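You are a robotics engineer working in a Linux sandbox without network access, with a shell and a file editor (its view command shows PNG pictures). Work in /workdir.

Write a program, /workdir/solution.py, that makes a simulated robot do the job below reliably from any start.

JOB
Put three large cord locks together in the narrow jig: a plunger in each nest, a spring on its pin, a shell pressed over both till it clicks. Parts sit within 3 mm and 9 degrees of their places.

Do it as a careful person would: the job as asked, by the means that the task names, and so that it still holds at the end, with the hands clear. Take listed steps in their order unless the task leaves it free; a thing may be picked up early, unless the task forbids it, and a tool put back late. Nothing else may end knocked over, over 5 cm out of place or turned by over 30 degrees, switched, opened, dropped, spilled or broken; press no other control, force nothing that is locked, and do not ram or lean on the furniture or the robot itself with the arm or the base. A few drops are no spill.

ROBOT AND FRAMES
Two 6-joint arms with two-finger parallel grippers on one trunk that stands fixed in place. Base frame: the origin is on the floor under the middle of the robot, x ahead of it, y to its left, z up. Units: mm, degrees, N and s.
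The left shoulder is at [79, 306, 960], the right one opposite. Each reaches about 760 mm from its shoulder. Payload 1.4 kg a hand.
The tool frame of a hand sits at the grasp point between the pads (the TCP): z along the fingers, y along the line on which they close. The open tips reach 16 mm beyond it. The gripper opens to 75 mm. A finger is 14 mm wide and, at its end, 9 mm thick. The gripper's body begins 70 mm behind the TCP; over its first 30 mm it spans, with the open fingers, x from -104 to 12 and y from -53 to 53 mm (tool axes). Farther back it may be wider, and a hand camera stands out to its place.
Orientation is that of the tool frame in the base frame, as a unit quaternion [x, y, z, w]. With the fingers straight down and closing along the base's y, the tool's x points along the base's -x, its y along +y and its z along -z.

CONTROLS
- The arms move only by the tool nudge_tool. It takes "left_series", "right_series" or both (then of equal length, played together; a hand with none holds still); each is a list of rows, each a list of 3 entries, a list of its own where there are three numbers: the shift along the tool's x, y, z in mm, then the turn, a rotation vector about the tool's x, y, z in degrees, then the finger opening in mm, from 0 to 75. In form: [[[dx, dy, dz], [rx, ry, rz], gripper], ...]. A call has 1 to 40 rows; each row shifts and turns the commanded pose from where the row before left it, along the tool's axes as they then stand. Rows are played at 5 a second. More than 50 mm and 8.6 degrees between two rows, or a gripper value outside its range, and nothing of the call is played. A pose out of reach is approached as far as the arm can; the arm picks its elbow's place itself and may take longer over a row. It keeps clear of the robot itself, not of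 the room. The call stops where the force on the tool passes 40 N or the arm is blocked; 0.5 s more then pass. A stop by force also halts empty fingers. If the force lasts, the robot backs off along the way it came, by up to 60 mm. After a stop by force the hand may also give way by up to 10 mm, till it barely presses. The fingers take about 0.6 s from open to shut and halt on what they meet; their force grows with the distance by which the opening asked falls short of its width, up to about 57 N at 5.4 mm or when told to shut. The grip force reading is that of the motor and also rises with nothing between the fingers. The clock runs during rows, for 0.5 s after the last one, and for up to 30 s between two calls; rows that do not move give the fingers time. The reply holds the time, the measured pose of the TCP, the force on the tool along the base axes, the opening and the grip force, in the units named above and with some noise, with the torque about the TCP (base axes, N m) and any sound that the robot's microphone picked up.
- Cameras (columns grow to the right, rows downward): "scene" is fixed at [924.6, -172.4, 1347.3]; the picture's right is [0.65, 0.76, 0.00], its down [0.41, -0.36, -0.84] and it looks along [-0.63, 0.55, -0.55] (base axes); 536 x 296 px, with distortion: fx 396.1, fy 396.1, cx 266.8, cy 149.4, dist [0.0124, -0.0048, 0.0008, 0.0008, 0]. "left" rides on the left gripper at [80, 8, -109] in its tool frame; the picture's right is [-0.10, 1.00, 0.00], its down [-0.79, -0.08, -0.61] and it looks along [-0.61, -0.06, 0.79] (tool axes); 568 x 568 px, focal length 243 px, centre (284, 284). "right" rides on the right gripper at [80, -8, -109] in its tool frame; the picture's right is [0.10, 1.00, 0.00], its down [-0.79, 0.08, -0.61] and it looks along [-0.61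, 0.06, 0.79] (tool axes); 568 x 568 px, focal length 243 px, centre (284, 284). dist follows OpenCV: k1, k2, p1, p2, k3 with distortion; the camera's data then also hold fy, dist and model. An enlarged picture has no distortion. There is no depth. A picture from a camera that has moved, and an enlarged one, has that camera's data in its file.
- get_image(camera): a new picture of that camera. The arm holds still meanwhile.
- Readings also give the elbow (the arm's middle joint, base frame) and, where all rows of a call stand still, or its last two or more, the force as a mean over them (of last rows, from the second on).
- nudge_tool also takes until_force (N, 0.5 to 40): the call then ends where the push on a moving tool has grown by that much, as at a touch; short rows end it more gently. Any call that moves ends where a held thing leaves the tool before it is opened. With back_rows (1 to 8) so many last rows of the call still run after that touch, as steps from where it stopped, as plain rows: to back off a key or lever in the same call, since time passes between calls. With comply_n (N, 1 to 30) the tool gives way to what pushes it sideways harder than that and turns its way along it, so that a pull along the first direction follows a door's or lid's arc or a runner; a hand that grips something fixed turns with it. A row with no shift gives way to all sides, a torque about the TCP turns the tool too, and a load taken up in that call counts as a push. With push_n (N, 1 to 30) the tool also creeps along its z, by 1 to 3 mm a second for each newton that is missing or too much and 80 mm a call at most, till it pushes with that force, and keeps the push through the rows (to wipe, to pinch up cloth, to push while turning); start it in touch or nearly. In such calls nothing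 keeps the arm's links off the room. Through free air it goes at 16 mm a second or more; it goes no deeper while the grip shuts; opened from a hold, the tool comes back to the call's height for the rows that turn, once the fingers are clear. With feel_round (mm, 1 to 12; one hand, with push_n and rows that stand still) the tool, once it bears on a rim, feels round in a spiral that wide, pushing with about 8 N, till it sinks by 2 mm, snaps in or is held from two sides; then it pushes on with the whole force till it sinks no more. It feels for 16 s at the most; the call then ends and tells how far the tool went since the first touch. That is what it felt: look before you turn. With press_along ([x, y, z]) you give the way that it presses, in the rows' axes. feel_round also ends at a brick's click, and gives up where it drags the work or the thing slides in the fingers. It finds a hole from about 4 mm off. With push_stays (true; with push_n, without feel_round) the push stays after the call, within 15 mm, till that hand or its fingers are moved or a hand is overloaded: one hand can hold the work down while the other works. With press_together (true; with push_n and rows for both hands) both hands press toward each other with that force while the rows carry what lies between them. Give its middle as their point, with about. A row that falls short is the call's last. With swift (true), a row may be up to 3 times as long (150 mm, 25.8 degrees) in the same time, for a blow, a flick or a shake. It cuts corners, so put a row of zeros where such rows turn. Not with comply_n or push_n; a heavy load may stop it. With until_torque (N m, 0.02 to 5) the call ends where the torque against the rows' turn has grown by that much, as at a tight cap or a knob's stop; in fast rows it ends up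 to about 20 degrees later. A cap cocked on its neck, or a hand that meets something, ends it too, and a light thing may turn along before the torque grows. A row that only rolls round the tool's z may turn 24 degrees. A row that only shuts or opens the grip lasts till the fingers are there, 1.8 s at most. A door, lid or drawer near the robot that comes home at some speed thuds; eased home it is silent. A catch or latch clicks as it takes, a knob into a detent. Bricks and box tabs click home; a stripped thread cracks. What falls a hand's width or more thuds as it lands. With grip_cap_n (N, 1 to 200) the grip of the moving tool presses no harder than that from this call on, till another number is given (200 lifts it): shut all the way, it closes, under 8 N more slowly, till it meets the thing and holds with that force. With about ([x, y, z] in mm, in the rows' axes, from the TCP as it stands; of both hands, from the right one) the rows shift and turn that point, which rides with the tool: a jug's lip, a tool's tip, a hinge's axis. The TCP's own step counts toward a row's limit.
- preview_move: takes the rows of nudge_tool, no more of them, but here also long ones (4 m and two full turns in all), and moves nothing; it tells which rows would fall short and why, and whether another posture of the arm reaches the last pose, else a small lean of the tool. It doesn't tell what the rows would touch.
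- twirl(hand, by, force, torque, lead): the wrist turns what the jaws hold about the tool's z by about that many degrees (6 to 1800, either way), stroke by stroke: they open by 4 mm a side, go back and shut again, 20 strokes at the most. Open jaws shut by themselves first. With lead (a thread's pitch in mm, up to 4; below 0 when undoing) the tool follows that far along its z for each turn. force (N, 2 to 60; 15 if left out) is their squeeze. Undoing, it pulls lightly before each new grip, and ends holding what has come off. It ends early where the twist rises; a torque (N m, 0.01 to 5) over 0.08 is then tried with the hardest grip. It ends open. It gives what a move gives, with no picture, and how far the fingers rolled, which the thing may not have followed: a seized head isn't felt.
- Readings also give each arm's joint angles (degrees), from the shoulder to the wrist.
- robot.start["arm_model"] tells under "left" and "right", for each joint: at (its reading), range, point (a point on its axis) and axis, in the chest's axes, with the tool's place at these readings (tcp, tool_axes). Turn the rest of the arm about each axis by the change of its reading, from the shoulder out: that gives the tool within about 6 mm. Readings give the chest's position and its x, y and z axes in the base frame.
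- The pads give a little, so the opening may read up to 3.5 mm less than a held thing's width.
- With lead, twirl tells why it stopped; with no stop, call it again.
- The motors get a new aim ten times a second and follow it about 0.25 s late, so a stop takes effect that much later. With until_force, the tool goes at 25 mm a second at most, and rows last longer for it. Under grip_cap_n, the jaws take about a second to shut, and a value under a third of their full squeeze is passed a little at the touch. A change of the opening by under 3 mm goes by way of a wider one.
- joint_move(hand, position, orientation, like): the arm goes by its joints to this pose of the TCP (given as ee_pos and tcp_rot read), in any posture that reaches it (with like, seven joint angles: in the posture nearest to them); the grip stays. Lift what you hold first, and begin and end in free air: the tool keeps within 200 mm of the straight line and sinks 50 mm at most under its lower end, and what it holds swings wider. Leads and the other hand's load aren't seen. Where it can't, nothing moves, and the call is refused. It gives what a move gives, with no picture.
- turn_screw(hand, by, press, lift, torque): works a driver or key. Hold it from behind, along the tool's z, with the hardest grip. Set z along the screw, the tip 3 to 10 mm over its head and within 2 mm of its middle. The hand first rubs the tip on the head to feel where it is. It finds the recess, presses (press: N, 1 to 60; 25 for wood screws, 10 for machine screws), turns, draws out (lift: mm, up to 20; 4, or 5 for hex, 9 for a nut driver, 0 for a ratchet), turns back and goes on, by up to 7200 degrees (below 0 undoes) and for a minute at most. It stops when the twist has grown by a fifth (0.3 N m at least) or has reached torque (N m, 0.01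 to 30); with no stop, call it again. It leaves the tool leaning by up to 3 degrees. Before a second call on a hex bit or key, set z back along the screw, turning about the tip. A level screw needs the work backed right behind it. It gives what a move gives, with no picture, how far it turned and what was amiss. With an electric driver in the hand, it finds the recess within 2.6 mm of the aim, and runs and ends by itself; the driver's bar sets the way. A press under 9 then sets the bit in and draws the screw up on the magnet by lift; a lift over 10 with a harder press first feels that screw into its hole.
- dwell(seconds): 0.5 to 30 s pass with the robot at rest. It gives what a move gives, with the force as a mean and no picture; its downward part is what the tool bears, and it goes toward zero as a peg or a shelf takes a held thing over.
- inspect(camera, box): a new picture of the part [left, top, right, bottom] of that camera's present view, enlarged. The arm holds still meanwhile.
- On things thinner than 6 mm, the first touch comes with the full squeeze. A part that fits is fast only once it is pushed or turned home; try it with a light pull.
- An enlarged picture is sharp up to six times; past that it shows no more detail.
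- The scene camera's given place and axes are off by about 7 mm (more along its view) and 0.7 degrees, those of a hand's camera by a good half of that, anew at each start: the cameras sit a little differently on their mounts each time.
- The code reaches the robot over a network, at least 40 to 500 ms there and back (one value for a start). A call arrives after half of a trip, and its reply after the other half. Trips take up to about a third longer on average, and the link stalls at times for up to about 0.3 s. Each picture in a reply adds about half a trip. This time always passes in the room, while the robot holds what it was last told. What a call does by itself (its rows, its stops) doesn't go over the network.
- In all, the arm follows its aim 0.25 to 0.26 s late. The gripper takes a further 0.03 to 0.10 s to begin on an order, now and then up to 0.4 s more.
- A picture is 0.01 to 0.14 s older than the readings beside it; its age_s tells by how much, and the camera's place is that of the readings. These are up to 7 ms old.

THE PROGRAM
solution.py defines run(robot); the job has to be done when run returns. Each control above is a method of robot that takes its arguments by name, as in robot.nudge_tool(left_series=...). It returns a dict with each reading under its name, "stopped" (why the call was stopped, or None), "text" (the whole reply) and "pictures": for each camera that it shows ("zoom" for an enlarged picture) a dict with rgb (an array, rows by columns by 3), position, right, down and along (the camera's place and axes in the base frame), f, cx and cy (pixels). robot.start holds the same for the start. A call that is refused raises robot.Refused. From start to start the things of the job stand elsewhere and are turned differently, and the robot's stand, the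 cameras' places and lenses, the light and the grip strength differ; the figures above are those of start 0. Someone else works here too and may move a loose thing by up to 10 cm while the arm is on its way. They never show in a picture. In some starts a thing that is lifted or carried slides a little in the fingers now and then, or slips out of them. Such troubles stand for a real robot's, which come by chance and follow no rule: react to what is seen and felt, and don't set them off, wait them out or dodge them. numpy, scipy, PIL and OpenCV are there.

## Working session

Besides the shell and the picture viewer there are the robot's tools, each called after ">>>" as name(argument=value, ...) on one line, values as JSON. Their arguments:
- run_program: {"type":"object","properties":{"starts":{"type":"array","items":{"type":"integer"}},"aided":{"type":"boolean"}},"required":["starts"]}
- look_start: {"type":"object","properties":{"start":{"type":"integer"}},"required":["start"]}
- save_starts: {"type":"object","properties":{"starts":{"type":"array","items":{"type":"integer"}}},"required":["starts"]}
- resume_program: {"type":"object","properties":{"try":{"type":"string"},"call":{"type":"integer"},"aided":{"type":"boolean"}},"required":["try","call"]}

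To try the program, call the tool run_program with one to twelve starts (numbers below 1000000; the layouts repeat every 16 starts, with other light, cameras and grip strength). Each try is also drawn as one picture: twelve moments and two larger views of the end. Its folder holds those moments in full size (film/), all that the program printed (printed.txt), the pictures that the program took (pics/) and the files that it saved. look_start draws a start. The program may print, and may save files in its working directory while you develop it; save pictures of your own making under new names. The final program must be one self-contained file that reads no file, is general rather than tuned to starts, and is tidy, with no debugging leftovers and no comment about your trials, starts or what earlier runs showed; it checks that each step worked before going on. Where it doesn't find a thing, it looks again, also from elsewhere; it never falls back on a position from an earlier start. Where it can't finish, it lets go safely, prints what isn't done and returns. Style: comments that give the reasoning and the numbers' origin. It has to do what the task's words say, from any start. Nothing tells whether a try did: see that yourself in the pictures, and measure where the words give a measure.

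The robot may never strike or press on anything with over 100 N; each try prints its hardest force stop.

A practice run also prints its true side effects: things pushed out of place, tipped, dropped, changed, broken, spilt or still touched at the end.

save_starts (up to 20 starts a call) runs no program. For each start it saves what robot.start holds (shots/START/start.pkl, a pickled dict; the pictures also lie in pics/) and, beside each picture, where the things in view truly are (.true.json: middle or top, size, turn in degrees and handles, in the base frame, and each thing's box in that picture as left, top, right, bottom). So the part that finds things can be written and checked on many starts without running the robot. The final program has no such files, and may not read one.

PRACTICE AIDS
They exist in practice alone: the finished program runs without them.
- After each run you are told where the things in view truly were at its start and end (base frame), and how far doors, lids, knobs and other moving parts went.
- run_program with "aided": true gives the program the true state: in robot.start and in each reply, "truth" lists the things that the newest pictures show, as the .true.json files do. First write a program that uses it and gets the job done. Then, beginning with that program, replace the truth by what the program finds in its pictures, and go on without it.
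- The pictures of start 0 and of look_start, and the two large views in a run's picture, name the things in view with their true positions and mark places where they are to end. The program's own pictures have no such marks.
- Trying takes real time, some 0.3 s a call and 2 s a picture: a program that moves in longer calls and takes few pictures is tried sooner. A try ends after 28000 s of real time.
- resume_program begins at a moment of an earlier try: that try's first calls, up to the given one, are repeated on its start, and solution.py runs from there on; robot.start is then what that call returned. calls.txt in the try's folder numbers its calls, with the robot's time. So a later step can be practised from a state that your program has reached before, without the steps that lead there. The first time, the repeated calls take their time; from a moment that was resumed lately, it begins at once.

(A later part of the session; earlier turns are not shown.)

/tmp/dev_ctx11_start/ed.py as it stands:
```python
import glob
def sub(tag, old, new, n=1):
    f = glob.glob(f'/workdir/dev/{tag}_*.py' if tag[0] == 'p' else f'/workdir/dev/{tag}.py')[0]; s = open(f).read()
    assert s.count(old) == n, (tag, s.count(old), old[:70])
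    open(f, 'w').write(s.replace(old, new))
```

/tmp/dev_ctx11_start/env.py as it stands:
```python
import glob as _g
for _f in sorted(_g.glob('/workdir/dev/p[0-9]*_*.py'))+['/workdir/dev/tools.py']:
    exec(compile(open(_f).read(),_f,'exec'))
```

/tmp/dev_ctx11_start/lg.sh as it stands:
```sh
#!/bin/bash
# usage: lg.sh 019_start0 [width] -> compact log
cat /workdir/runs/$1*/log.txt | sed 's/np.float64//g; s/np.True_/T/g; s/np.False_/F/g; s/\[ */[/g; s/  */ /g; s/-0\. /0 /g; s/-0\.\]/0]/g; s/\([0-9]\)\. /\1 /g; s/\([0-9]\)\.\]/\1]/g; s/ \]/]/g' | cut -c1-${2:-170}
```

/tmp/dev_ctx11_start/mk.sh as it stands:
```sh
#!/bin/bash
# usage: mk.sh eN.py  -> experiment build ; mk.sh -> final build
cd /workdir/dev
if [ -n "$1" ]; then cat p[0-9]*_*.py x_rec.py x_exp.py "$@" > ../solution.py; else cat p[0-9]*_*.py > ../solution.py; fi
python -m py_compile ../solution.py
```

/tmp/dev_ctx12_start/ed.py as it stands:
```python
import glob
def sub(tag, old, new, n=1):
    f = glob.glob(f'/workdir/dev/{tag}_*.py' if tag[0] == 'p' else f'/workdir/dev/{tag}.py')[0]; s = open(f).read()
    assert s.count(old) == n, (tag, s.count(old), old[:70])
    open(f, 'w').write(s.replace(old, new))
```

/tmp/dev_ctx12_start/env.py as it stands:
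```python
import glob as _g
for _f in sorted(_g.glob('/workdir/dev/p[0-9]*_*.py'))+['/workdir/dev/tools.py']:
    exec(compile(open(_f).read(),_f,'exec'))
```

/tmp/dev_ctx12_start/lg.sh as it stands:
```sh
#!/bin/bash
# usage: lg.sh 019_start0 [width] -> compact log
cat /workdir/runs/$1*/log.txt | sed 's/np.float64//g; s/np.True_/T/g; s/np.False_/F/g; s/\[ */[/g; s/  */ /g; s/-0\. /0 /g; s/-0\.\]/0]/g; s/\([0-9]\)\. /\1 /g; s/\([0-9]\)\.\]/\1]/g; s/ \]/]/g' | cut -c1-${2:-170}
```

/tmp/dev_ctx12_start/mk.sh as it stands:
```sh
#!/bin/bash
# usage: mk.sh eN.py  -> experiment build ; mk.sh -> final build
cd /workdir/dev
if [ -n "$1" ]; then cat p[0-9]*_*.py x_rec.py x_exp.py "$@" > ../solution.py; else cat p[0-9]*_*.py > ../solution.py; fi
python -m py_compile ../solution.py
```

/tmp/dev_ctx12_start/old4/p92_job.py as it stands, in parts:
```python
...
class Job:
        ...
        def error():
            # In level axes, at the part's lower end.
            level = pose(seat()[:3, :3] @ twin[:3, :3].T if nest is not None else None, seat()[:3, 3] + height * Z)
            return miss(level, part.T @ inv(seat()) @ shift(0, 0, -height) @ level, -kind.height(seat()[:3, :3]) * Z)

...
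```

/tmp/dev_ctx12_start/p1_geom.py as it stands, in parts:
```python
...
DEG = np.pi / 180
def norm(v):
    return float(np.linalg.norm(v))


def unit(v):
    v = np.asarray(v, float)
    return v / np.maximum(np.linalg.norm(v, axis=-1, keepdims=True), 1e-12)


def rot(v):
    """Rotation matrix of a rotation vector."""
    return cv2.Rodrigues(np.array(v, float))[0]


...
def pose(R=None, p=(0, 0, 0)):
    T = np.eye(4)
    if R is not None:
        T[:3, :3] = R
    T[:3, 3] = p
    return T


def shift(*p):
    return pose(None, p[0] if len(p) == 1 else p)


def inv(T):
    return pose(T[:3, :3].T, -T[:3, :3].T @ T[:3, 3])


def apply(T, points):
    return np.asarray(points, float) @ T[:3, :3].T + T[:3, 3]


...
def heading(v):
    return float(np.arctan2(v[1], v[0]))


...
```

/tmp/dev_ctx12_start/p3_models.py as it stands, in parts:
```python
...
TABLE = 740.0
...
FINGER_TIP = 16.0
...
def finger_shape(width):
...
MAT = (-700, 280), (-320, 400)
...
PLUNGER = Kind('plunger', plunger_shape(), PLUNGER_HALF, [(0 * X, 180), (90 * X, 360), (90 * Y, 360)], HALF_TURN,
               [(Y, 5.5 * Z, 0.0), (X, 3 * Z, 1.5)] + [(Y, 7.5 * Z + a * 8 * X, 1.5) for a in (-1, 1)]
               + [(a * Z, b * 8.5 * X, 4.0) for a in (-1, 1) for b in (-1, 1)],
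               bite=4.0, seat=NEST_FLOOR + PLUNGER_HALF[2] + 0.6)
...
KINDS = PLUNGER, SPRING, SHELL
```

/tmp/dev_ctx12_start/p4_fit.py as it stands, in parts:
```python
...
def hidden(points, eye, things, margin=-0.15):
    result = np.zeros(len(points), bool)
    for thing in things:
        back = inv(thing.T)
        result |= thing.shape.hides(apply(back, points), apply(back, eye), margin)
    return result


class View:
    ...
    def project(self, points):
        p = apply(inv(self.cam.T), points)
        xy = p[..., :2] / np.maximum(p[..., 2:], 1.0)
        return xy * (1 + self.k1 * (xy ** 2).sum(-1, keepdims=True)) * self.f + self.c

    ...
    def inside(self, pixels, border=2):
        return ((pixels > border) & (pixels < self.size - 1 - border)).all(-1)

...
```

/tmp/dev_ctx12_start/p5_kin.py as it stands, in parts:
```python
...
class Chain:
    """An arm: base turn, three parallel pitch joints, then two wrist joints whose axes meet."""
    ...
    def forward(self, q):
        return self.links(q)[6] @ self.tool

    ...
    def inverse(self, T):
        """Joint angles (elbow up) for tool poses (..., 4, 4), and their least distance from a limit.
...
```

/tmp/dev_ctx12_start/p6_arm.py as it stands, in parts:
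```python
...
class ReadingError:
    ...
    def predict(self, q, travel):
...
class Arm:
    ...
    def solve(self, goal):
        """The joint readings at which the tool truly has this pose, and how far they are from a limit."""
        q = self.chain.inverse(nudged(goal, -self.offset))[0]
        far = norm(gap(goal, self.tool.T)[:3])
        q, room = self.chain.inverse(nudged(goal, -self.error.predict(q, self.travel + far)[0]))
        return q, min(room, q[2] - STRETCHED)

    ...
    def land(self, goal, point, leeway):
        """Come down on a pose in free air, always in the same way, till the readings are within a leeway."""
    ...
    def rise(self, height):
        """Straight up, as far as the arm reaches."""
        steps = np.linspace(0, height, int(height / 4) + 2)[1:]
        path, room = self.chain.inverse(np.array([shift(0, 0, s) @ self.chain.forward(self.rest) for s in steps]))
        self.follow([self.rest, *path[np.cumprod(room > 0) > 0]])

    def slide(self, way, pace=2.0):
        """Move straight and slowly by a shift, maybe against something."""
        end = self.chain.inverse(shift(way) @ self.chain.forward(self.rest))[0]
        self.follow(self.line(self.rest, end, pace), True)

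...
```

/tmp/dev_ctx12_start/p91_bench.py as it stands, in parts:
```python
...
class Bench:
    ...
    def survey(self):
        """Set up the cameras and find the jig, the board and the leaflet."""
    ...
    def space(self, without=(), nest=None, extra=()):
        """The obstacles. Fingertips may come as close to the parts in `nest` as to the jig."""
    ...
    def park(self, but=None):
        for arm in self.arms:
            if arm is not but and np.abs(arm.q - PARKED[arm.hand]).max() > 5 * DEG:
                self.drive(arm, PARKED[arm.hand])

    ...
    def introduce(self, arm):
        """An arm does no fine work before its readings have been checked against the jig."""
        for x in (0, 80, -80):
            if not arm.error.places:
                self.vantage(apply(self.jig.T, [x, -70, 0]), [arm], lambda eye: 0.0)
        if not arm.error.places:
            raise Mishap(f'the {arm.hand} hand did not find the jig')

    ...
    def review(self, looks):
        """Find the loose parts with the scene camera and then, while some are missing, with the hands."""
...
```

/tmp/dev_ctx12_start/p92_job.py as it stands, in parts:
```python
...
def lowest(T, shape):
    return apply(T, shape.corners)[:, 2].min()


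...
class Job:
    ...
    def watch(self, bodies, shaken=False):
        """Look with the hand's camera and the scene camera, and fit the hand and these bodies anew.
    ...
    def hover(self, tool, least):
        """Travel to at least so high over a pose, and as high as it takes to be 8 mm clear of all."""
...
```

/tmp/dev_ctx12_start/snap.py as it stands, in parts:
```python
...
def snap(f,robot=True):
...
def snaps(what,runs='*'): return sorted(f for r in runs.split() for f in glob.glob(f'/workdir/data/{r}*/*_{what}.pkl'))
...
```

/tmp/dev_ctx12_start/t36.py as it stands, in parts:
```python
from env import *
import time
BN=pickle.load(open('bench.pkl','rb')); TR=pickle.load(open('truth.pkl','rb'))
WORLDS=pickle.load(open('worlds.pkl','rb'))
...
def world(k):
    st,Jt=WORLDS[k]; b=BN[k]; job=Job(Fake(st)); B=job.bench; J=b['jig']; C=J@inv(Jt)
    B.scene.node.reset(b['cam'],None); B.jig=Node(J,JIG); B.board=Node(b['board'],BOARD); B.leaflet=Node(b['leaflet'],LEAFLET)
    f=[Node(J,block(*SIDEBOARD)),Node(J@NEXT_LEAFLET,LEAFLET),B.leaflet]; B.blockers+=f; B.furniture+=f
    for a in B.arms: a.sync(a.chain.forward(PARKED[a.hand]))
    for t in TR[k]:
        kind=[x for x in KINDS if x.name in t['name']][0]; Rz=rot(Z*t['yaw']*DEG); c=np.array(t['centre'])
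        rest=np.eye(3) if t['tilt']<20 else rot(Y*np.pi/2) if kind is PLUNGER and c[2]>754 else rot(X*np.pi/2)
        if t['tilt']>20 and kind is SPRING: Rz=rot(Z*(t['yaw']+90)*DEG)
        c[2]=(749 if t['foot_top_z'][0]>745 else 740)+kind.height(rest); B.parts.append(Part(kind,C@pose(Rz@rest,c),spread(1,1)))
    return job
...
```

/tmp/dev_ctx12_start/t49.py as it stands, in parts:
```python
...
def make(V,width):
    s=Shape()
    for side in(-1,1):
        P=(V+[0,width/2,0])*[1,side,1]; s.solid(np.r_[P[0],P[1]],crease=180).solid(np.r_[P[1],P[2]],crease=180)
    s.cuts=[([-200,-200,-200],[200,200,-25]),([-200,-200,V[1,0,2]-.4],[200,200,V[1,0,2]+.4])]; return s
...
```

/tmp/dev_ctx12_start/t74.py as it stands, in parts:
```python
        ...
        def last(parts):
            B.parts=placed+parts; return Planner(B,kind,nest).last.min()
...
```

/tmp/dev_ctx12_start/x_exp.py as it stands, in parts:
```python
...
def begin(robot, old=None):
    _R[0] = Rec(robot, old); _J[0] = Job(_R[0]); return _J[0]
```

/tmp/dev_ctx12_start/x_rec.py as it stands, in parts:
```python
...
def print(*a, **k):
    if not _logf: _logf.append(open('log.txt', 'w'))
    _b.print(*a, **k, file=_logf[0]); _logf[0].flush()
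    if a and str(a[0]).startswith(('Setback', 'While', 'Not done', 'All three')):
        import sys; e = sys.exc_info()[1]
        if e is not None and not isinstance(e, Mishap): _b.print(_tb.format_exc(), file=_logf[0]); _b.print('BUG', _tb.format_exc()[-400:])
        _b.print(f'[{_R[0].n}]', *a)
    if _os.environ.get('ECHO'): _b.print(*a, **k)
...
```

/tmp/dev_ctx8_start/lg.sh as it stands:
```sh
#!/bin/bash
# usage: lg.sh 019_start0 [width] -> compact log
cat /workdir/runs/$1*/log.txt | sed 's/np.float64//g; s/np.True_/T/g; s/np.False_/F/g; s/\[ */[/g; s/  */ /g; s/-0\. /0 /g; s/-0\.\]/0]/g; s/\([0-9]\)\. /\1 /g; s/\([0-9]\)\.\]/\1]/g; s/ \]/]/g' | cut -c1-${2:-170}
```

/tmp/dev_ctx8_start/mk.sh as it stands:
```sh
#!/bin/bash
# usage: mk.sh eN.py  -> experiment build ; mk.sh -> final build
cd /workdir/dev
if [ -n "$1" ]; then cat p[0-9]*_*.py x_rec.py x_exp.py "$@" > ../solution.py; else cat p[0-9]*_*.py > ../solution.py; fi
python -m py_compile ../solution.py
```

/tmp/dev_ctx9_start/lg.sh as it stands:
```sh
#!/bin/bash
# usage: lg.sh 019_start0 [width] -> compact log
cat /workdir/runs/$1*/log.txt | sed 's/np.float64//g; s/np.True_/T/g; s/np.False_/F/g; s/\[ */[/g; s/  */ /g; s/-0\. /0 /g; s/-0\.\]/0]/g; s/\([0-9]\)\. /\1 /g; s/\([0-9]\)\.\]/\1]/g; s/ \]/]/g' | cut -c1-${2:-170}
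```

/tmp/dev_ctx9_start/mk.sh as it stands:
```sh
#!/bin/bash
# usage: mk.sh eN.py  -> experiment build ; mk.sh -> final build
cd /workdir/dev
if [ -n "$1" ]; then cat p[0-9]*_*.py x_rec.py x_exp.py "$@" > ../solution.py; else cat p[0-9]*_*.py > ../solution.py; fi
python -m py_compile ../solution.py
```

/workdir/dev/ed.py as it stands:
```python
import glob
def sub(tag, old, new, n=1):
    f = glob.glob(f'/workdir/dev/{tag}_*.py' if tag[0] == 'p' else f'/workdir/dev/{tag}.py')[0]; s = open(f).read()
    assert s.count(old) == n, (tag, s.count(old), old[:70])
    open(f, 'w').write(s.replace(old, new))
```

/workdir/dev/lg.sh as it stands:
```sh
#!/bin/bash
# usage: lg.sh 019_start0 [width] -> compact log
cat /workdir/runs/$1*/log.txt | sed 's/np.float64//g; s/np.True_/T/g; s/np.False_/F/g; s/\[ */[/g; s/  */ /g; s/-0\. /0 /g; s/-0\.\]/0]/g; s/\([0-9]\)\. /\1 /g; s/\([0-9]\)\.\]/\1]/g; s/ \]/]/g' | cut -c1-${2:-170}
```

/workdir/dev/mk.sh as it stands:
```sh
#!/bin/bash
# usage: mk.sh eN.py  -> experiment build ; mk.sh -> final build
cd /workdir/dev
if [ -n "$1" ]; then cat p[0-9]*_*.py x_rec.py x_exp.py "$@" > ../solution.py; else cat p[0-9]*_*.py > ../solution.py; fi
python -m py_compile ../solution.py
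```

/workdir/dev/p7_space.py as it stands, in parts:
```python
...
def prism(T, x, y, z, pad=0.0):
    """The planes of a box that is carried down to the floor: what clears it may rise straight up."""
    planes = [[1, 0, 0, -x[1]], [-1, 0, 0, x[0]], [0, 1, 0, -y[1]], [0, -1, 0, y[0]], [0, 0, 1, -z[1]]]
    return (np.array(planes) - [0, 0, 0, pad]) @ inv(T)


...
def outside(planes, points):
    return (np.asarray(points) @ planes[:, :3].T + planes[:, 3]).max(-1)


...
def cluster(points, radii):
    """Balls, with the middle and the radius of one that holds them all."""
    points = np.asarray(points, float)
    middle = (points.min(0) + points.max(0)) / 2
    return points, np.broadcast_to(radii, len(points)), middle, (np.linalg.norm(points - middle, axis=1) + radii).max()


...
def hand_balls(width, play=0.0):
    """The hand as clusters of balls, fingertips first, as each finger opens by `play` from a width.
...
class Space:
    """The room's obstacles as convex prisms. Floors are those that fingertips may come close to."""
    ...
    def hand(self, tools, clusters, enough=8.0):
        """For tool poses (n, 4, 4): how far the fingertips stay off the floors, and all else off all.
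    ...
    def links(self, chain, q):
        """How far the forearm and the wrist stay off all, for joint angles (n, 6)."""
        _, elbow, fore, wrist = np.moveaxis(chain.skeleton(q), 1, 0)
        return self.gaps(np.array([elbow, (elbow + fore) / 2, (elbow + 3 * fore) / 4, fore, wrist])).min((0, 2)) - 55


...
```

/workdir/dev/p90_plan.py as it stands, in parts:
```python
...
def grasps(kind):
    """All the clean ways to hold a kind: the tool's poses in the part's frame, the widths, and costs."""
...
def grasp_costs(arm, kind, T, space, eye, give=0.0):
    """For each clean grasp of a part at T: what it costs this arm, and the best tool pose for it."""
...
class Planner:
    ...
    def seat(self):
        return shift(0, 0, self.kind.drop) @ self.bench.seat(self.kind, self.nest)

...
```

```bash
cd /workdir/dev; cat > v8.py <<'E'
from snap import *
job,a,k=snap(snaps('review','029_start37')[1]); B=job.bench
print(job.order and [(k.name,n) for k,n in job.order], job.nest)
for arm in B.arms: print(arm.hand, arm.chain.points[0].round(), len(arm.error.places), np.round(arm.chain.flat))
for nest in range(3):
  for kind in KINDS:
    T=shift(0,0,kind.drop)@B.seat(kind,nest); sp=B.space(without=B.parts,nest=nest); eye=B.scene.node.T[:3,3]
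    print(nest,kind.name,T[:3,3].round(),[ [round(grasp_costs(arm,kind,T,sp,eye,g)[0].min(),1) for g in (0,.15,.3,.6)] for arm in B.arms], [round(norm((T[:3,3]-arm.chain.points[0])[:2])) for arm in B.arms])
kind=PLUNGER; T=B.seat(kind,2); keys,widths,plain=grasps(kind); sp=B.space(nest=2)
for arm in B.arms:
    tools=((T@kind.twins)[:,None]@keys).reshape(-1,4,4); ok=(np.abs(tools[:,2,1])<0.6)&(tools[:,2,2]<-0.2); ids=np.nonzero(ok)[0]
    rows=[]
    for i in ids:
        q,room=arm.solve(tools[i]); 
        if room>-0.3: 
            q4,room4=arm.solve(shift(0,0,40)@tools[i])
            rows.append(np.r_[q[2]/DEG,q4[2]/DEG,arm.chain.inverse(arm.chain.forward(q))[1]/DEG,np.arccos(-tools[i,2,2])/DEG,widths[i%len(keys)],sp.hand(tools[i:i+1],hand_balls(widths[i%len(keys)],3))[:,0],sp.links(arm.chain,q[None]),q/DEG])
    rows=np.array(rows); np.set_printoptions(linewidth=200,suppress=True,precision=1)
    if len(rows): print(arm.hand); print(rows[np.argsort(-rows[:,0])][:25:2]); print(arm.error.predict(rows[0,-6:]*DEG,arm.travel+100)[0]*[1,1,1,57,57,57])
E
OMP_NUM_THREADS=1 timeout 300 python v8.py
```

```text
[('plunger', 0), ('spring', 0), ('shell', 0), ('plunger', 1), ('plunger', 2), ('spring', 1), ('spring', 2), ('shell', 1), ('shell', 2)] 2
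left [ 60. 300. 919.] 59 [ 20. +960.j  20.+1224.j -40.+1469.j -40.+1543.j]
right [  60. -300.  919.] 0 [ 20. +960.j  20.+1224.j -40.+1469.j -40.+1543.j]
0 plunger [606. 130. 769.] [[np.float64(0.1), np.float64(0.1), np.float64(0.1), np.float64(0.1)], [np.float64(6.7), np.float64(6.7), np.float64(6.7), np.float64(6.7)]] [572, 695]
0 spring [606. 130. 785.] [[np.float64(0.1), np.float64(0.1), np.float64(0.1), np.float64(0.1)], [np.float64(3.6), np.float64(3.6), np.float64(3.6), np.float64(3.6)]] [572, 695]
0 shell [606. 130. 778.] [[np.float64(0.1), np.float64(0.1), np.float64(0.1), np.float64(0.1)], [np.float64(5.7), np.float64(5.7), np.float64(5.7), np.float64(5.7)]] [572, 695]
1 plunger [655.  82. 769.] [[np.float64(0.6), np.float64(0.6), np.float64(0.6), np.float64(0.6)], [np.float64(11.8), np.float64(11.8), np.float64(11.4), np.float64(11.4)]] [633, 707]
1 spring [655.  83. 785.] [[np.float64(0.4), np.float64(0.4), np.float64(0.4), np.float64(0.4)], [np.float64(4.5), np.float64(4.5), np.float64(4.5), np.float64(4.5)]] [633, 707]
1 shell [655.  82. 778.] [[np.float64(0.6), np.float64(0.6), np.float64(0.6), np.float64(0.6)], [np.float64(9.3), np.float64(9.3), np.float64(9.3), np.float64(9.3)]] [633, 707]
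2 plunger [703.  34. 769.] [[np.float64(inf), np.float64(inf), np.float64(inf), np.float64(13.8)], [np.float64(inf), np.float64(inf), np.float64(inf), np.float64(inf)]] [696, 725]
2 spring [703.  34. 786.] [[np.float64(3.2), np.float64(3.2), np.float64(3.2), np.float64(3.2)], [np.float64(7.3), np.float64(7.3), np.float64(7.3), np.float64(7.3)]] [696, 725]
2 shell [703.  34. 778.] [[np.float64(inf), np.float64(inf), np.float64(inf), np.float64(inf)], [np.float64(inf), np.float64(inf), np.float64(inf), np.float64(inf)]] [696, 725]
left
[[ 64.6  67.6  42.   78.    6.2   5.4 -39.    7.8  16.6  76.   64.6 -36.6  62.5  -6.2]
 [ 61.2  63.3  43.7  72.    6.2   5.4 -39.   24.8  17.   74.3  61.2 -25.   63.7  -9.2]
 [ 59.2  62.   41.   75.    6.2   3.4 -39.   14.5  17.2  77.   59.2 -29.   63.5  -7.6]
 [ 57.1  59.3  41.5  72.    6.2   3.4 -39.   22.9  17.4  76.5  57.1 -23.   64.1  -9.1]
 [ 55.3  56.3  43.7  66.    6.2   5.4 -25.4  40.8  17.6  74.3  55.3 -12.5  65.4 -11.9]
 [ 54.2  56.   41.6  69.    6.2   3.4 -34.8  31.   17.7  76.4  54.2 -16.8  64.9 -10.5]
 [ 51.1  51.6  43.1  63.    6.2   5.5 -23.3  48.4  17.9  74.9  51.1  -5.8  66.4 -13.2]
 [ 49.6  51.4  39.7  69.    6.2   5.4 -32.8  33.   18.1  78.3  49.6 -14.2  65.3 -10.3]
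 [ 45.7  46.5  40.3  63.    6.2   3.5 -23.3  46.3  18.3  77.7  45.7  -3.4  66.8 -13. ]
 [ 39.6  40.5  37.5  63.    6.2   5.5 -23.4  48.2  18.6  80.5  39.6  -0.1  67.2 -12.9]
 [ 38.9  38.2  36.8  57.    6.2   5.7 -19.9  62.1  18.6  78.5  38.9   8.9  68.7 -15.5]
 [ 30.1  29.4  28.1  57.    6.2   3.7 -19.9  59.9  18.9  83.   30.1  13.   69.  -15.3]
 [ 13.7  13.7  -2.3  42.    6.2   5.8  -0.8  87.5  20.1  86.4  13.7  40.9  74.3 -19.3]]
[-6.4 12.3  2.1 -0.  -0.5 -0.2]
right
[[ 54.8  58.6  36.9  78.   30.7  -1.5 -53.7  26.1  22.2  81.1  54.8 -33.   67.7  -5. ]
 [ 53.1  56.3  37.6  75.   30.7  -1.4 -46.4  34.8  22.4  80.4  53.1 -27.3  68.2  -6.2]
 [ 50.6  53.4  37.9  72.   30.7  -1.3 -39.   40.2  22.6  80.1  50.6 -21.3  68.7  -7.3]
 [ 47.2  49.5  37.7  69.   30.7  -1.1 -31.5  48.4  22.8  80.3  47.2 -14.9  69.3  -8.4]
 [ 42.6  44.3  36.9  66.   30.7  -0.9 -23.9  56.   23.   81.1  42.6  -8.   69.9  -9.4]
 [ 36.   37.3  34.   63.   30.7  -0.7 -22.3  61.9  23.2  83.   36.   -0.2  70.6 -10.3]
 [ 24.7  25.3  22.7  60.   30.7  -0.5 -14.6  69.1  23.4  87.3  24.7   9.9  71.4 -11.2]
 [ 13.8  13.8  -2.3  27.   30.7   1.4  -0.7  81.   24.   88.2  13.8  52.6  80.6 161.1]
 [ 13.8  13.8  -2.3  39.   30.7   1.3  -4.2  54.5  23.1  92.   13.8  37.4  76.4 162.6]
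 [ 13.8  13.8  -2.3  39.   30.7   0.8  -2.7  55.5  22.9  92.   13.8  37.3  76.3 162.5]
 [ 13.8  13.8  -2.3  30.   30.7   1.4  -4.   75.3  23.6  89.   13.8  49.   79.5 161.2]
 [ 13.8  13.8  -2.3  33.   30.7   1.2  -4.1  68.8  23.4  89.9  13.8  45.2  78.4 161.6]
 [ 13.8  13.8  12.1  60.   30.7   1.1 -13.   70.7  23.6  92.4  13.8  15.6  71.5 -11.1]]
[0. 0. 0. 0. 0. 0.]
```

```bash
cd /workdir/dev; cat > e32.py <<'E'
def choose(B, arm, tilt, skew):
    spots = B.spots(15, 30); Ts = []
    seen = B.scene.whole.inside(B.scene.whole.project(spots), 20) & ~hidden(spots, B.scene.node.T[:3, 3], [B.jig, B.board, *B.furniture])
    for spot in spots[seen]:
        for yaw in (-0.5, -0.25, 0, 0.25, 0.5):
            R = rot(Z * (heading(spot - arm.chain.points[0]) + yaw)) @ rot(Y * (180 - tilt) * DEG) @ rot(Z * skew * DEG)
            T = pose(R, spot - R @ (FINGER_TIP * Z)); low = min(apply(T, np.array([[80, 8, -109], [80, -8, -109]]))[:, 2].min() - 21, lowest(T, finger_shape(16)))
            Ts.append(shift(0, 0, TABLE - low) @ T)
    Ts = np.array(Ts); q, room = arm.chain.inverse(Ts); sp = B.space(); sp2 = Space([], sp.planes[1:])
    cam = (Ts @ [80, 0, -109, 1])[:, :3]
    merit = np.minimum(room / DEG, 15) + np.minimum(sp2.hand(Ts, hand_balls(16), 40).min(0), sp.links(arm.chain, q) + 20) - 200 * (room < 8 * DEG) - 2 * np.maximum(50 - q[:, 2] / DEG, 0) - 200 * (outside(prism(B.jig.T, *MAT, (0, 500)), cam) > -40)
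    print('q', (q[merit.argmax()] / DEG).round(), merit.max())
    return Ts[merit.argmax()]
def run(robot, old=None):
    job = begin(robot, old); B = job.bench; B.survey(); B.review(0)
    A = abs(robot.start['pictures']['scene']['position'][0] - 924.6) < 1
    arm = job.arm = B.arms[0]; B.introduce(arm); arm.opening = 16
    for tilt, skew in ([(54, 0), (60, 0), (66, 0), (72, 0)] if A else [(57, 0), (63, 0), (66, 25), (66, -25)]):
        try:
            T = choose(B, arm, tilt, skew)
            job.hover(T, 30); job.watch([])
            arm.land(shift(0, 0, 14) @ T, 16 * Z, 3); job.watch([])
            for k in range(25):
                arm.slide(-2 * Z); rep = _R[0].last[2]
                if arm.load > 5 or lowest(arm.tool.T, finger_shape(16)) < TABLE + 3: break
            job.watch([]); t = arm.tool.T
            print(f'T {tilt} {skew} tilt {np.arccos(-t[2, 2]) / DEG:.1f} y_z {np.arcsin(t[2, 1]) / DEG:.1f} tcp {t[2, 3] - TABLE:.2f} tip {lowest(t, finger_shape(16)) - TABLE:.2f} ball', (apply(t, np.array([[80, 8, -109], [80, -8, -109]]))[:, 2] - 21 - TABLE).round(1), 'F', arm.force, 'M', (t[:3, :3].T @ rep['left_ft_torque']).round(2))
            arm.rise(40)
        except Mishap as e:
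            print('Setback:', e); arm.rise(40)
    B.park()
E
cat > v8.py <<'E'
from t36 import *
exec(open('e32.py').read())
job=world(0); B=job.bench; arm=B.arms[0]
for t,s in [(54, 0), (60, 0), (66, 0), (72, 0),(66,25),(66,-25)]: T=choose(B,arm,t,s); print(T[:3,3].round(), T[2,:3].round(2))
E
OMP_NUM_THREADS=1 timeout 300 python v8.py; ./mk.sh e32.py
(OMP_NUM_THREADS=1 nice timeout 1500 python t36.py 5 4 15 3 14 7 9 1 2 0 6 8 10 11 12 13 > /tmp/t36a.txt 2>&1 &)
```

```text
q [  6.  26. 161. -51.  56. -30.] 37.15302464707514
[346. 195. 762.] [-0.81  0.   -0.59]
q [  3.  26. 164. -60.  51. -28.] 38.64492851027102
[346. 196. 776.] [-0.87  0.   -0.5 ]
q [ 20.  35. 141. -55. 128.  20.] 37.55811137599471
[476. 240. 790.] [-0.91  0.   -0.41]
q [ 23.  35. 147. -69. 131.  17.] 46.69904483765215
[460. 240. 803.] [-0.95  0.   -0.31]
q [ 31.  37. 139. -54. 130.  -3.] 33.630179733027624
[460. 182. 786.] [-0.83  0.39 -0.41]
q [  6.  57.  91. -30. 122.  41.] 39.647657106890705
[671. 299. 786.] [-0.83 -0.39 -0.41]
```

```bash
cd /workdir/dev; sed -i 's/- 2 \* np.maximum(50 - q\[:, 2\] \/ DEG, 0)/- 2 * np.maximum(np.abs(95 - q[:, 2] \/ DEG) - 45, 0)/' e32.py; OMP_NUM_THREADS=1 timeout 300 python v8.py; ./mk.sh e32.py
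```

```text
q [  7.  59.  81.  -9. 118.  23.] 26.942555520293013
[658. 285. 762.] [-0.81  0.   -0.59]
q [ 19.  35. 138. -45. 124.  23.] 28.720044482509554
[476. 241. 776.] [-0.87  0.   -0.5 ]
q [ 20.  35. 141. -55. 128.  20.] 34.85468414191115
[476. 240. 790.] [-0.91  0.   -0.41]
q [ 23.  35. 147. -69. 131.  17.] 31.7006768793391
[460. 240. 803.] [-0.95  0.   -0.31]
q [ 31.  37. 139. -54. 130.  -3.] 33.630179733027624
[460. 182. 786.] [-0.83  0.39 -0.41]
q [  6.  57.  91. -30. 122.  41.] 39.647657106890705
[671. 299. 786.] [-0.83 -0.39 -0.41]
```

>>> run_program(starts=[0,16])

```text
start 0: the program ran to its end; ended at 196 s after 112 calls; force stops 0; side effects: none; picture: runs/033_start0/film.png
truly, at the start (base frame, mm): large lock plunger middle [222.0, 362.0, 752.0], turned -124.0 degrees; large lock plunger middle [480.0, 336.0, 761.0], turned -63.0 degrees; large lock plunger middle [681.0, 369.0, 752.0], turned 119.0 degrees; large lock shell middle [612.0, 408.0, 754.0], turned -77.0 degrees; large lock shell middle [380.0, 417.0, 754.0], turned 70.0 degrees; large lock shell middle [412.0, 207.0, 754.0], turned 105.0 degrees; lock parts board middle [462.0, 328.0, 756.0], turned 0.0 degrees; leaflet middle [455.0, 608.0, 873.0], turned -2.0 degrees; buckle socket half middle [113.0, 328.0, 746.0], turned 2.0 degrees; buckle prong half middle [115.0, 234.0, 746.0], turned -8.0 degrees
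truly, at the end (base frame, mm): large lock plunger middle [222.0, 362.0, 752.0], turned -124.0 degrees; large lock spring middle [513.0, 182.0, 748.0], turned -180.0 degrees; large lock plunger middle [480.0, 336.0, 761.0], turned -63.0 degrees; large lock spring middle [453.0, 229.0, 748.0], turned 167.0 degrees; large lock plunger middle [681.0, 369.0, 752.0], turned 119.0 degrees; large lock spring middle [431.0, 408.0, 748.0], turned 160.0 degrees; large lock shell middle [612.0, 408.0, 754.0], turned -77.0 degrees; large lock shell middle [380.0, 417.0, 754.0], turned 70.0 degrees; large lock shell middle [412.0, 207.0, 754.0], turned 105.0 degrees; leaflet middle [455.0, 608.0, 873.0], turned -2.0 degrees; buckle socket half middle [113.0, 328.0, 746.0], turned 2.0 degrees; leaflet middle [-25.0, 659.0, 873.0], turned 0.0 degrees; buckle prong half middle [115.0, 234.0, 746.0], turned -8.0 degrees; lock parts board middle [462.0, 328.0, 756.0], turned 0.0 degrees
truly, parts that move: first sideboard drawer slides from 0 (shut) to 300 (open) mm: 0 at the start, 0 to 0 on the way, 0 at the end; first sideboard door turns from 0 (shut) to 88 (open) degrees: 0 at the start, 0 to 0 on the way, 0 at the end

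start 16: the program ran to its end; ended at 241 s after 120 calls; force stops 0; side effects: none; picture: runs/033_start16/film.png
truly, at the start (base frame, mm): large lock plunger middle [222.0, 362.0, 752.0], turned -124.0 degrees; large lock plunger middle [480.0, 336.0, 761.0], turned -63.0 degrees; large lock plunger middle [681.0, 370.0, 752.0], turned 119.0 degrees; large lock spring middle [431.0, 408.0, 748.0], turned 160.0 degrees; large lock shell middle [612.0, 408.0, 754.0], turned -77.0 degrees; large lock shell middle [380.0, 417.0, 754.0], turned 70.0 degrees; large lock shell middle [411.0, 207.0, 754.0], turned 105.0 degrees; leaflet middle [454.0, 608.0, 873.0], turned -2.0 degrees; buckle socket half middle [113.0, 328.0, 746.0], turned 2.0 degrees; buckle prong half middle [114.0, 234.0, 746.0], turned -8.0 degrees; lock parts board middle [462.0, 328.0, 756.0], turned 0.0 degrees; leaflet middle [-25.0, 659.0, 873.0], turned 0.0 degrees
truly, at the end (base frame, mm): large lock plunger middle [222.0, 362.0, 752.0], turned -124.0 degrees; large lock plunger middle [480.0, 336.0, 761.0], turned -63.0 degrees; large lock plunger middle [681.0, 370.0, 752.0], turned 119.0 degrees; large lock shell middle [612.0, 408.0, 754.0], turned -77.0 degrees; large lock shell middle [380.0, 417.0, 754.0], turned 70.0 degrees; large lock shell middle [411.0, 207.0, 754.0], turned 105.0 degrees; leaflet middle [454.0, 608.0, 873.0], turned -2.0 degrees; buckle socket half middle [113.0, 328.0, 746.0], turned 2.0 degrees; leaflet middle [-25.0, 659.0, 873.0], turned 0.0 degrees; buckle prong half middle [114.0, 234.0, 746.0], turned -8.0 degrees; lock parts board middle [462.0, 328.0, 756.0], turned 0.0 degrees
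truly, parts that move: first sideboard drawer slides from 0 (shut) to 300 (open) mm: 0 at the start, 0 to 0 on the way, 0 at the end; first sideboard door turns from 0 (shut) to 88 (open) degrees: 0 at the start, 0 to 0 on the way, 0 at the end
```

```bash
cd /workdir/dev; for r in 033_start0 033_start16; do ./lg.sh $r 150 | grep "^T\|Setb\|^q"; done; cat /tmp/t36a.txt
```

```text
q [8 52 97 -17 118 23] 26.375111227045295
T 54 0 tilt 54.8 y_z -1.0 tcp 17.38 tip 3.11 ball [-6.4 -6.1] F [-5.6 0.7 3] M [-0.02 0.06 -0.02]
q [17 36 139 -53 108 10] 28.762984662249238
T 60 0 tilt 60.5 y_z -0.5 tcp 28.94 tip 15.78 ball [-8 -7.8] F [-3.3 0.2 8.2] M [-0.05 0.85 0.01]
q [21 35 142 -56 128 20] 34.09866191779992
T 66 0 tilt 66.3 y_z 0.0 tcp 45.10 tip 33.23 ball [-5.4 -5.5] F [-3.3 0.6 8.1] M [-0.03 0.79 0]
q [23 35 148 -69 131 17] 31.7607229868548
T 72 0 tilt 72.0 y_z -0.2 tcp 60.08 tip 49.44 ball [-3.4 -3.3] F [-6.1 -0.6 18.5] M [0.03 3.13 0.11]
q [16 37 135 -47 107 11] 27.240786855484856
T 57 0 tilt 56.6 y_z 0.3 tcp 19.79 tip 5.96 ball [-8 -8.1] F [-6.7 2.3 10.6] M [0.01 1.17 0.02]
q [20 35 139 -50 126 22] 30.888790376719967
T 63 0 tilt 63.0 y_z -0.1 tcp 36.41 tip 23.83 ball [-6.4 -6.4] F [-4.7 1 9.8] M [-0.03 1.21 0.09]
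q [31 38 138 -54 130 -3] 32.31095032980002
T 66 25 tilt 65.7 y_z 23.8 tcp 33.91 tip 18.14 ball [-4.5 -10.9] F [-3.6 -0.4 11.2] M [0.22 1.29 0.12]
q [5 53 100 -35 122 41] 31.151703269639583
T 66 -25 tilt 65.7 y_z -23.2 tcp 39.90 tip 24.19 ball [-5.2 1.1] F [-9.1 0.2 12] M [-0.33 1.73 0.17]
5: l2p2h2l1p1h1l0p0h0 [1s] pl2:ly 51/51 c7 | sp2:lx 51/51 c3 | sh2*:ry 45/45 c12 [10s] | sh2:ly 54/54 c7 | pl1:ly 39/39 c1 | sp1:ly 39/39 c3 | sh1*:ly 18/18 c6 [10s] | sh1:ly 42/42 c2 | pl0R:ly 27/28 c18 [26s] | SHOVE right c61 tilt 45 tip [ 3.2 -0.5  6.5] stroke [27. -7.  0.] [14s] | sp0*:rx 45/45 c20 [11s] | sp0:lx 51/39 c6 | sh0:lx 42/42 c6 | 
4: l0p0h0l1l2p1p2h1h2 [1s] pl0:ly 27/27 c2 | sp0:lx 27/27 c0 | sh0:ly 51/51 c4 | pl1*:rx 39/39 c10 [29s] | pl1:ly 39/39 c1 | BLOCKER spring pl2*:ry 51/51 c7 [18s] | pl2*R:rx 33/33 c31 [31s] | pl2:rx 51/51 c8 | sp1:ly 42/42 c1 | sp2:ly 54/54 c3 | sh1:ly 51/51 c4 | sh2:rx 51/51 c11 | 
15: l2p2h2l1p1h1l0p0h0 [1s] pl2:ly 48/48 c2 | sp2:lx 48/48 c2 | sh2:ly 48/48 c3 | pl1:ly 33/33 c0 | sp1:ry 45/45 c1 | sh1:ly 30/30 c2 | pl0*R:ry 49/45 c24 [26s] | pl0:ly 30/30 c0 | sp0:ry 42/42 c6 | sh0:rx 36/36 c8 | 
3: l0p0h0l1l2p1p2h1h2 [1s] pl0:rx 33/33 c5 | sp0:lx 18/18 c0 | sh0:ly 30/30 c1 | pl1:rx 33/33 c5 | pl2*:ry 57/33 c14 [23s] | pl2:ly 36/36 c1 | sp1:ly 24/24 c0 | sp2:lx 42/42 c1 | sh1:ly 24/24 c3 | sh2:rx 39/39 c6 | 
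14: l0p0h0l1l2p1p2h1h2 [2s] pl0:ly 24/24 c0 | sp0:ly 18/18 c0 | sh0:ly 15/15 c1 | pl1*:ly 18/18 c16 [19s] | pl1:ly 36/54 c8 | pl2R:ly 33/33 c17 [19s] | sp1:lx 18/18 c0 | sp2:lx 33/33 c4 | sh1:ly 39/39 c2 | sh2:ly 33/33 c3 | 
7: l0p0h0l1l2p1p2h1h2 [1s] pl0:ry 45/45 c2 | sp0:rx 39/39 c1 | sh0:ry 45/45 c3 | pl1:ry 33/33 c2 | pl2*:lx 21/21 c32 [29s] | pl2*:rx 21/69 c18 [27s] | pl2:ry 27/27 c2 | sp1:rx 33/33 c1 | sp2:ry 33/33 c2 | sh1:ry 39/39 c4 | sh2:rx 48/48 c7 | 
9: l0p0h0l1l2p1p2h1h2 [1s] pl0:ly 21/21 c0 | sp0:ly 18/18 c0 | sh0:ly 45/45 c3 | pl1:ly 27/27 c3 | pl2*:lx 18/18 c29 [21s] | pl2*:lx 57/33 c16 [20s] | pl2:ly 39/39 c2 | sp1:lx 27/27 c0 | sp2:ly 39/39 c1 | sh1:lx 39/39 c6 | sh2*R:lz 42/42 c46 [12s] | sh2*:lx 60/30 c17 [10s] | sh2:ly 42/42 c3 | 
1: l0p0h0l1l2p1p2h1h2 [2s] pl0:ly 33/33 c0 | sp0:ly 18/18 c0 | sh0:ly 36/36 c2 | pl1:ly 33/33 c2 | pl2:ly 36/36 c2 | sp1:ly 24/24 c0 | sp2R:lx 38/32 c21 [12s] | sh1:ly 30/30 c3 | sh2:ly 36/36 c6 | 
2: l0p0h0l1l2p1p2h1h2 [1s] pl0:ly 36/36 c0 | sp0:ly 18/18 c0 | sh0:ly 18/18 c1 | pl1:ly 18/18 c2 | pl2:lx 36/36 c6 | sp1:lx 30/30 c0 | sp2*R:lx 19/7 c24 [18s] | sp2:lx 24/24 c0 | sh1:ly 39/39 c2 | sh2:ly 30/30 c2 | 
0: l0p0h0l1l2p1p2h1h2 [2s] pl0:ly 21/21 c2 | sp0:ly 18/18 c0 | sh0:ly 21/21 c2 | pl1:lx 42/42 c8 [15s] | pl2:lx 9/9 c9 [13s] | sp1:lx 18/18 c0 | sp2:ly 18/18 c0 | sh1:ly 36/36 c4 | sh2:lx 24/24 c8 | 
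```

```bash
cd /workdir/dev; cat > /tmp/e3.py <<'E'
from ed import sub
sub('p7', """        cluster([[80, 8, -109], [80, -8, -109], [55, 0, -112], [30, 0, -115]], [21, 21, 17, 17]),
""", """        cluster([[79, 8, -129], [79, -8, -129], [78, 0, -109], [55, 0, -112], [30, 0, -115]], [27, 27, 14, 17, 17]),
""")
sub('p7', """    The eyes guide only the fingertips, so farther back the radii grow by what 1.5 degrees would make.
""", """    The eyes guide only the fingertips, so farther back the radii grow by what 1.5 degrees would make.
    The last two clusters are the camera with its bracket, and the wrist.
""")
E
PYTHONPATH=. python /tmp/e3.py; cat > v8.py <<'E'
from t36 import *
for k in range(16):
    st,Jt=WORLDS[k]; J=BN[k]['jig']; ch={h:Chain(st,h) for h in('left','right')}
    print(k,[[round(norm((apply(Jt,[x,0,0])-c.points[0])[:2])) for x in (-68.5,0,68.5)] for c in ch.values()],'frame off',(J-Jt)[:2,3].round(),'yaw',round(heading(Jt[:3,0])/DEG), apply(Jt,[68.5,0,0]).round(), ch['left'].points[0].round(), sorted([min(round(norm((np.array(t['centre'])-c.points[0])[:2])) for c in ch.values()) for t in TR[k]])[-3:])
E
OMP_NUM_THREADS=1 timeout 300 python v8.py; tail -n 5 /tmp/t36a.txt
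```

```text
0 [[372, 435, 499], [835, 865, 899]] frame off [-9. -1.] yaw 0 [530. 466. 740.] [ 60. 300. 919.] [468, 562, 625]
1 [[489, 548, 609], [687, 689, 698]] frame off [-2.  4.] yaw -45 [634.  97. 740.] [ 60. 300. 919.] [503, 600, 653]
2 [[448, 506, 565], [689, 687, 691]] frame off [-11.   8.] yaw -45 [599. 132. 740.] [ 60. 300. 919.] [576, 583, 603]
3 [[491, 556, 622], [588, 597, 613]] frame off [4. 9.] yaw -45 [599.  -9. 740.] [ 60. 300. 919.] [517, 531, 582]
4 [[555, 619, 684], [642, 655, 675]] frame off [10. -1.] yaw -45 [669.  -9. 740.] [ 60. 300. 919.] [533, 537, 624]
5 [[576, 638, 701], [692, 704, 723]] frame off [-10.   5.] yaw -45 [705.  26. 740.] [ 60. 300. 919.] [509, 562, 651]
6 [[539, 604, 670], [593, 607, 628]] frame off [-8.  0.] yaw -45 [634. -45. 740.] [ 60. 300. 919.] [514, 557, 594]
7 [[585, 622, 664], [592, 559, 534]] frame off [-9.  9.] yaw -90 [ 566. -130.  740.] [ 60. 300. 919.] [498, 508, 536]
8 [[465, 526, 590], [637, 640, 649]] frame off [-13.  -7.] yaw -45 [599.  62. 740.] [ 60. 300. 919.] [555, 581, 605]
9 [[518, 574, 632], [736, 738, 747]] frame off [-7. -8.] yaw -45 [669. 132. 740.] [ 60. 300. 919.] [509, 556, 652]
10 [[538, 604, 670], [593, 607, 628]] frame off [-0. -3.] yaw -45 [634. -45. 740.] [ 60. 300. 919.] [527, 565, 639]
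11 [[353, 418, 485], [790, 821, 857]] frame off [14.  3.] yaw 0 [530. 416. 740.] [ 60. 300. 919.] [448, 544, 551]
12 [[574, 595, 623], [720, 678, 641]] frame off [ 1. -2.] yaw -90 [616.  20. 740.] [ 60. 300. 919.] [489, 520, 531]
13 [[353, 418, 484], [790, 821, 857]] frame off [-12.   7.] yaw 0 [530. 416. 740.] [ 60. 300. 919.] [480, 518, 575]
14 [[353, 418, 484], [790, 821, 857]] frame off [-10.   7.] yaw 0 [530. 416. 740.] [ 60. 300. 919.] [545, 561, 566]
15 [[538, 604, 670], [593, 607, 628]] frame off [-10. -11.] yaw -45 [634. -45. 740.] [ 60. 300. 919.] [553, 622, 691]
2: l0p0h0l1l2p1p2h1h2 [1s] pl0:ly 36/36 c0 | sp0:ly 18/18 c0 | sh0:ly 18/18 c1 | pl1:ly 18/18 c2 | pl2:lx 36/36 c6 | sp1:lx 30/30 c0 | sp2*R:lx 19/7 c24 [18s] | sp2:lx 24/24 c0 | sh1:ly 39/39 c2 | sh2:ly 30/30 c2 | 
0: l0p0h0l1l2p1p2h1h2 [2s] pl0:ly 21/21 c2 | sp0:ly 18/18 c0 | sh0:ly 21/21 c2 | pl1:lx 42/42 c8 [15s] | pl2:lx 9/9 c9 [13s] | sp1:lx 18/18 c0 | sp2:ly 18/18 c0 | sh1:ly 36/36 c4 | sh2:lx 24/24 c8 | 
6: l2p2h2l1p1h1l0p0h0 [1s] pl2:ly 51/51 c4 | sp2:rx 45/45 c2 | sh2:rx 39/39 c6 | pl1:ly 33/33 c2 | sp1:ly 33/33 c0 | sh1*:ry 30/30 c8 [9s] | sh1:ly 36/36 c2 | pl0*:ry 30/30 c6 [22s] | pl0:ly 18/18 c0 | sp0:lx 33/33 c4 | sh0*:rx 33/33 c29 [17s] | sh0:lx 60/30 c16 [9s] | 
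8: l0p0h0l1l2p1p2h1h2 [1s] pl0:ly 21/21 c0 | sp0:lx 18/18 c0 | sh0:ly 15/15 c1 | pl1:ly 18/18 c2 | pl2:rx 39/39 c6 | sp1:ly 18/18 c0 | sp2:ly 39/39 c2 | sh1:ly 24/24 c1 | sh2:rx 39/39 c8 | 
10: l2p2h2l1p1h1l0p0h0 [1s] pl2:ly 48/48 c4 | sp2:rx 48/48 c2 | sh2:rx 39/39 c6 | pl1:ly 33/33 c1 | sp1:lx 33/33 c0 | sh1:rx 33/33 c6 | pl0:rx 30/30 c7 | sp0:rx 42/42 c3 | sh0*:rz 24/24 c28 [7s] | sh0*:rx 60/30 c16 [8s] | sh0:ly 21/21 c1 | 
```

```bash
cd /workdir/dev; pkill -f t36.py; python - <<'E'
s=open('t36.py').read()
s=s.replace("J=b['jig']; C=J@inv(Jt)\n","C=shift(float(os.environ.get('FAR',0))*unit((Jt[:3,3]-[60,0,0])*[1,1,0])); J=C@Jt; D=J@inv(b['jig']); b={n:D@b[n] for n in ('cam','board','leaflet')}\n").replace("import time","import time,os")
open('t36.py','w').write(s)
E
cat > v8.py <<'E'
from t36 import *
for k in (5,4,6):
  job=world(k); B=job.bench; eye=B.scene.node.T[:3,3]
  for nest in (2,):
    for kind in KINDS:
      for sp in (B.space(without=B.parts,nest=nest),):
        T=shift(0,0,kind.drop)@B.seat(kind,nest); out=[]
        for arm in B.arms:
          for g in (0,.15):
            c,tools=grasp_costs(arm,kind,T,sp,eye,g); i=c.argmin(); out.append(f'{arm.hand[0]} c{c[i]:.1f}'+(f' t{tilt(tools[i]):.0f} q3 {arm.chain.inverse(tools[i])[0][2]/DEG:.0f} plain {grasps(kind)[2][i]} n{(c<99).sum()}' if c[i]<99 else ''))
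        print(k,nest,kind.name,out)
E
for f in 0 4 8; do echo FAR $f; FAR=$f OMP_NUM_THREADS=1 timeout 300 python v8.py; done
```

```text
FAR 0
5 2 plunger ['l c5.8 t54 q3 34 plain 1.5 n1', 'l c5.8 t54 q3 34 plain 1.5 n1', 'r cinf', 'r cinf']
5 2 spring ['l c2.1 t57 q3 45 plain 0.0 n6', 'l c2.1 t57 q3 45 plain 0.0 n8', 'r c5.8 t60 q3 40 plain 0.6 n3', 'r c5.8 t60 q3 40 plain 0.6 n4']
5 2 shell ['l cinf', 'l c8.4 t57 q3 34 plain 0.0 n1', 'r cinf', 'r cinf']
4 2 plunger ['l c2.1 t51 q3 39 plain 0.0 n6', 'l c2.1 t51 q3 39 plain 0.0 n6', 'r c4.8 t51 q3 46 plain 1.5 n6', 'r c4.8 t51 q3 46 plain 1.5 n6']
4 2 spring ['l c1.3 t51 q3 46 plain 0.0 n10', 'l c1.3 t51 q3 46 plain 0.0 n12', 'r c3.1 t51 q3 53 plain 0.0 n12', 'r c3.1 t51 q3 53 plain 0.0 n13']
4 2 shell ['l c1.6 t54 q3 46 plain 0.0 n2', 'l c1.6 t54 q3 46 plain 0.0 n3', 'r c4.9 t51 q3 45 plain 1.5 n8', 'r c4.9 t51 q3 45 plain 1.5 n8']
6 2 plunger ['l c1.1 t51 q3 52 plain 0.0 n10', 'l c1.1 t51 q3 52 plain 0.0 n11', 'r c3.9 t42 q3 55 plain 1.5 n14', 'r c3.9 t42 q3 55 plain 1.5 n14']
6 2 spring ['l c0.9 t48 q3 48 plain 0.0 n12', 'l c0.9 t48 q3 48 plain 0.0 n14', 'r c0.8 t48 q3 52 plain 0.0 n22', 'r c0.8 t48 q3 52 plain 0.0 n22']
6 2 shell ['l c1.1 t51 q3 51 plain 0.0 n3', 'l c1.1 t51 q3 51 plain 0.0 n4', 'r c3.9 t42 q3 54 plain 1.5 n15', 'r c3.9 t42 q3 54 plain 1.5 n16']
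FAR 4
5 2 plunger ['l cinf', 'l cinf', 'r cinf', 'r cinf']
5 2 spring ['l c2.5 t57 q3 42 plain 0.0 n6', 'l c2.5 t57 q3 42 plain 0.0 n7', 'r c6.5 t60 q3 37 plain 0.6 n3', 'r c6.5 t60 q3 37 plain 0.6 n4']
5 2 shell ['l cinf', 'l cinf', 'r cinf', 'r cinf']
4 2 plunger ['l c3.0 t51 q3 35 plain 0.0 n5', 'l c3.0 t51 q3 35 plain 0.0 n5', 'r c4.9 t54 q3 50 plain 1.5 n5', 'r c4.9 t54 q3 50 plain 1.5 n6']
4 2 spring ['l c1.4 t54 q3 51 plain 0.0 n9', 'l c1.4 t54 q3 51 plain 0.0 n11', 'r c3.1 t51 q3 50 plain 0.0 n11', 'r c3.1 t51 q3 50 plain 0.0 n12']
4 2 shell ['l c1.9 t54 q3 43 plain 0.0 n1', 'l c1.9 t54 q3 43 plain 0.0 n3', 'r c5.0 t54 q3 49 plain 1.5 n6', 'r c5.0 t54 q3 49 plain 1.5 n7']
6 2 plunger ['l c1.1 t51 q3 50 plain 0.0 n9', 'l c1.1 t51 q3 50 plain 0.0 n10', 'r c3.9 t42 q3 53 plain 1.5 n13', 'r c3.9 t42 q3 53 plain 1.5 n13']
6 2 spring ['l c1.1 t51 q3 53 plain 0.0 n11', 'l c1.1 t51 q3 53 plain 0.0 n14', 'r c0.8 t48 q3 50 plain 0.0 n22', 'r c0.8 t48 q3 50 plain 0.0 n22']
6 2 shell ['l c1.1 t51 q3 49 plain 0.0 n3', 'l c1.1 t51 q3 49 plain 0.0 n4', 'r c3.9 t42 q3 52 plain 1.5 n14', 'r c3.9 t42 q3 52 plain 1.5 n14']
FAR 8
5 2 plunger ['l cinf', 'l cinf', 'r cinf', 'r cinf']
5 2 spring ['l c3.1 t57 q3 42 plain 0.6 n4', 'l c3.1 t57 q3 42 plain 0.6 n7', 'r c7.7 t60 q3 32 plain 0.6 n2', 'r c7.7 t60 q3 32 plain 0.6 n3']
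5 2 shell ['l cinf', 'l cinf', 'r cinf', 'r cinf']
4 2 plunger ['l c3.5 t54 q3 48 plain 1.5 n4', 'l c3.5 t54 q3 48 plain 1.5 n4', 'r c5.0 t54 q3 47 plain 1.5 n4', 'r c5.0 t54 q3 47 plain 1.5 n4']
4 2 spring ['l c1.5 t54 q3 49 plain 0.0 n7', 'l c1.5 t54 q3 49 plain 0.0 n10', 'r c3.2 t51 q3 47 plain 0.0 n11', 'r c3.2 t51 q3 47 plain 0.0 n12']
4 2 shell ['l c2.3 t54 q3 40 plain 0.0 n1', 'l c2.3 t54 q3 40 plain 0.0 n2', 'r c5.1 t54 q3 46 plain 1.5 n6', 'r c5.1 t54 q3 46 plain 1.5 n6']
6 2 plunger ['l c1.2 t51 q3 47 plain 0.0 n8', 'l c1.2 t51 q3 47 plain 0.0 n9', 'r c3.9 t42 q3 50 plain 1.5 n12', 'r c3.9 t42 q3 50 plain 1.5 n12']
6 2 spring ['l c1.1 t51 q3 51 plain 0.0 n10', 'l c1.1 t51 q3 51 plain 0.0 n12', 'r c1.0 t48 q3 47 plain 0.0 n21', 'r c1.0 t48 q3 47 plain 0.0 n22']
6 2 shell ['l c1.3 t51 q3 46 plain 0.0 n3', 'l c1.3 t51 q3 46 plain 0.0 n4', 'r c4.0 t42 q3 49 plain 1.5 n14', 'r c4.0 t42 q3 49 plain 1.5 n14']
```

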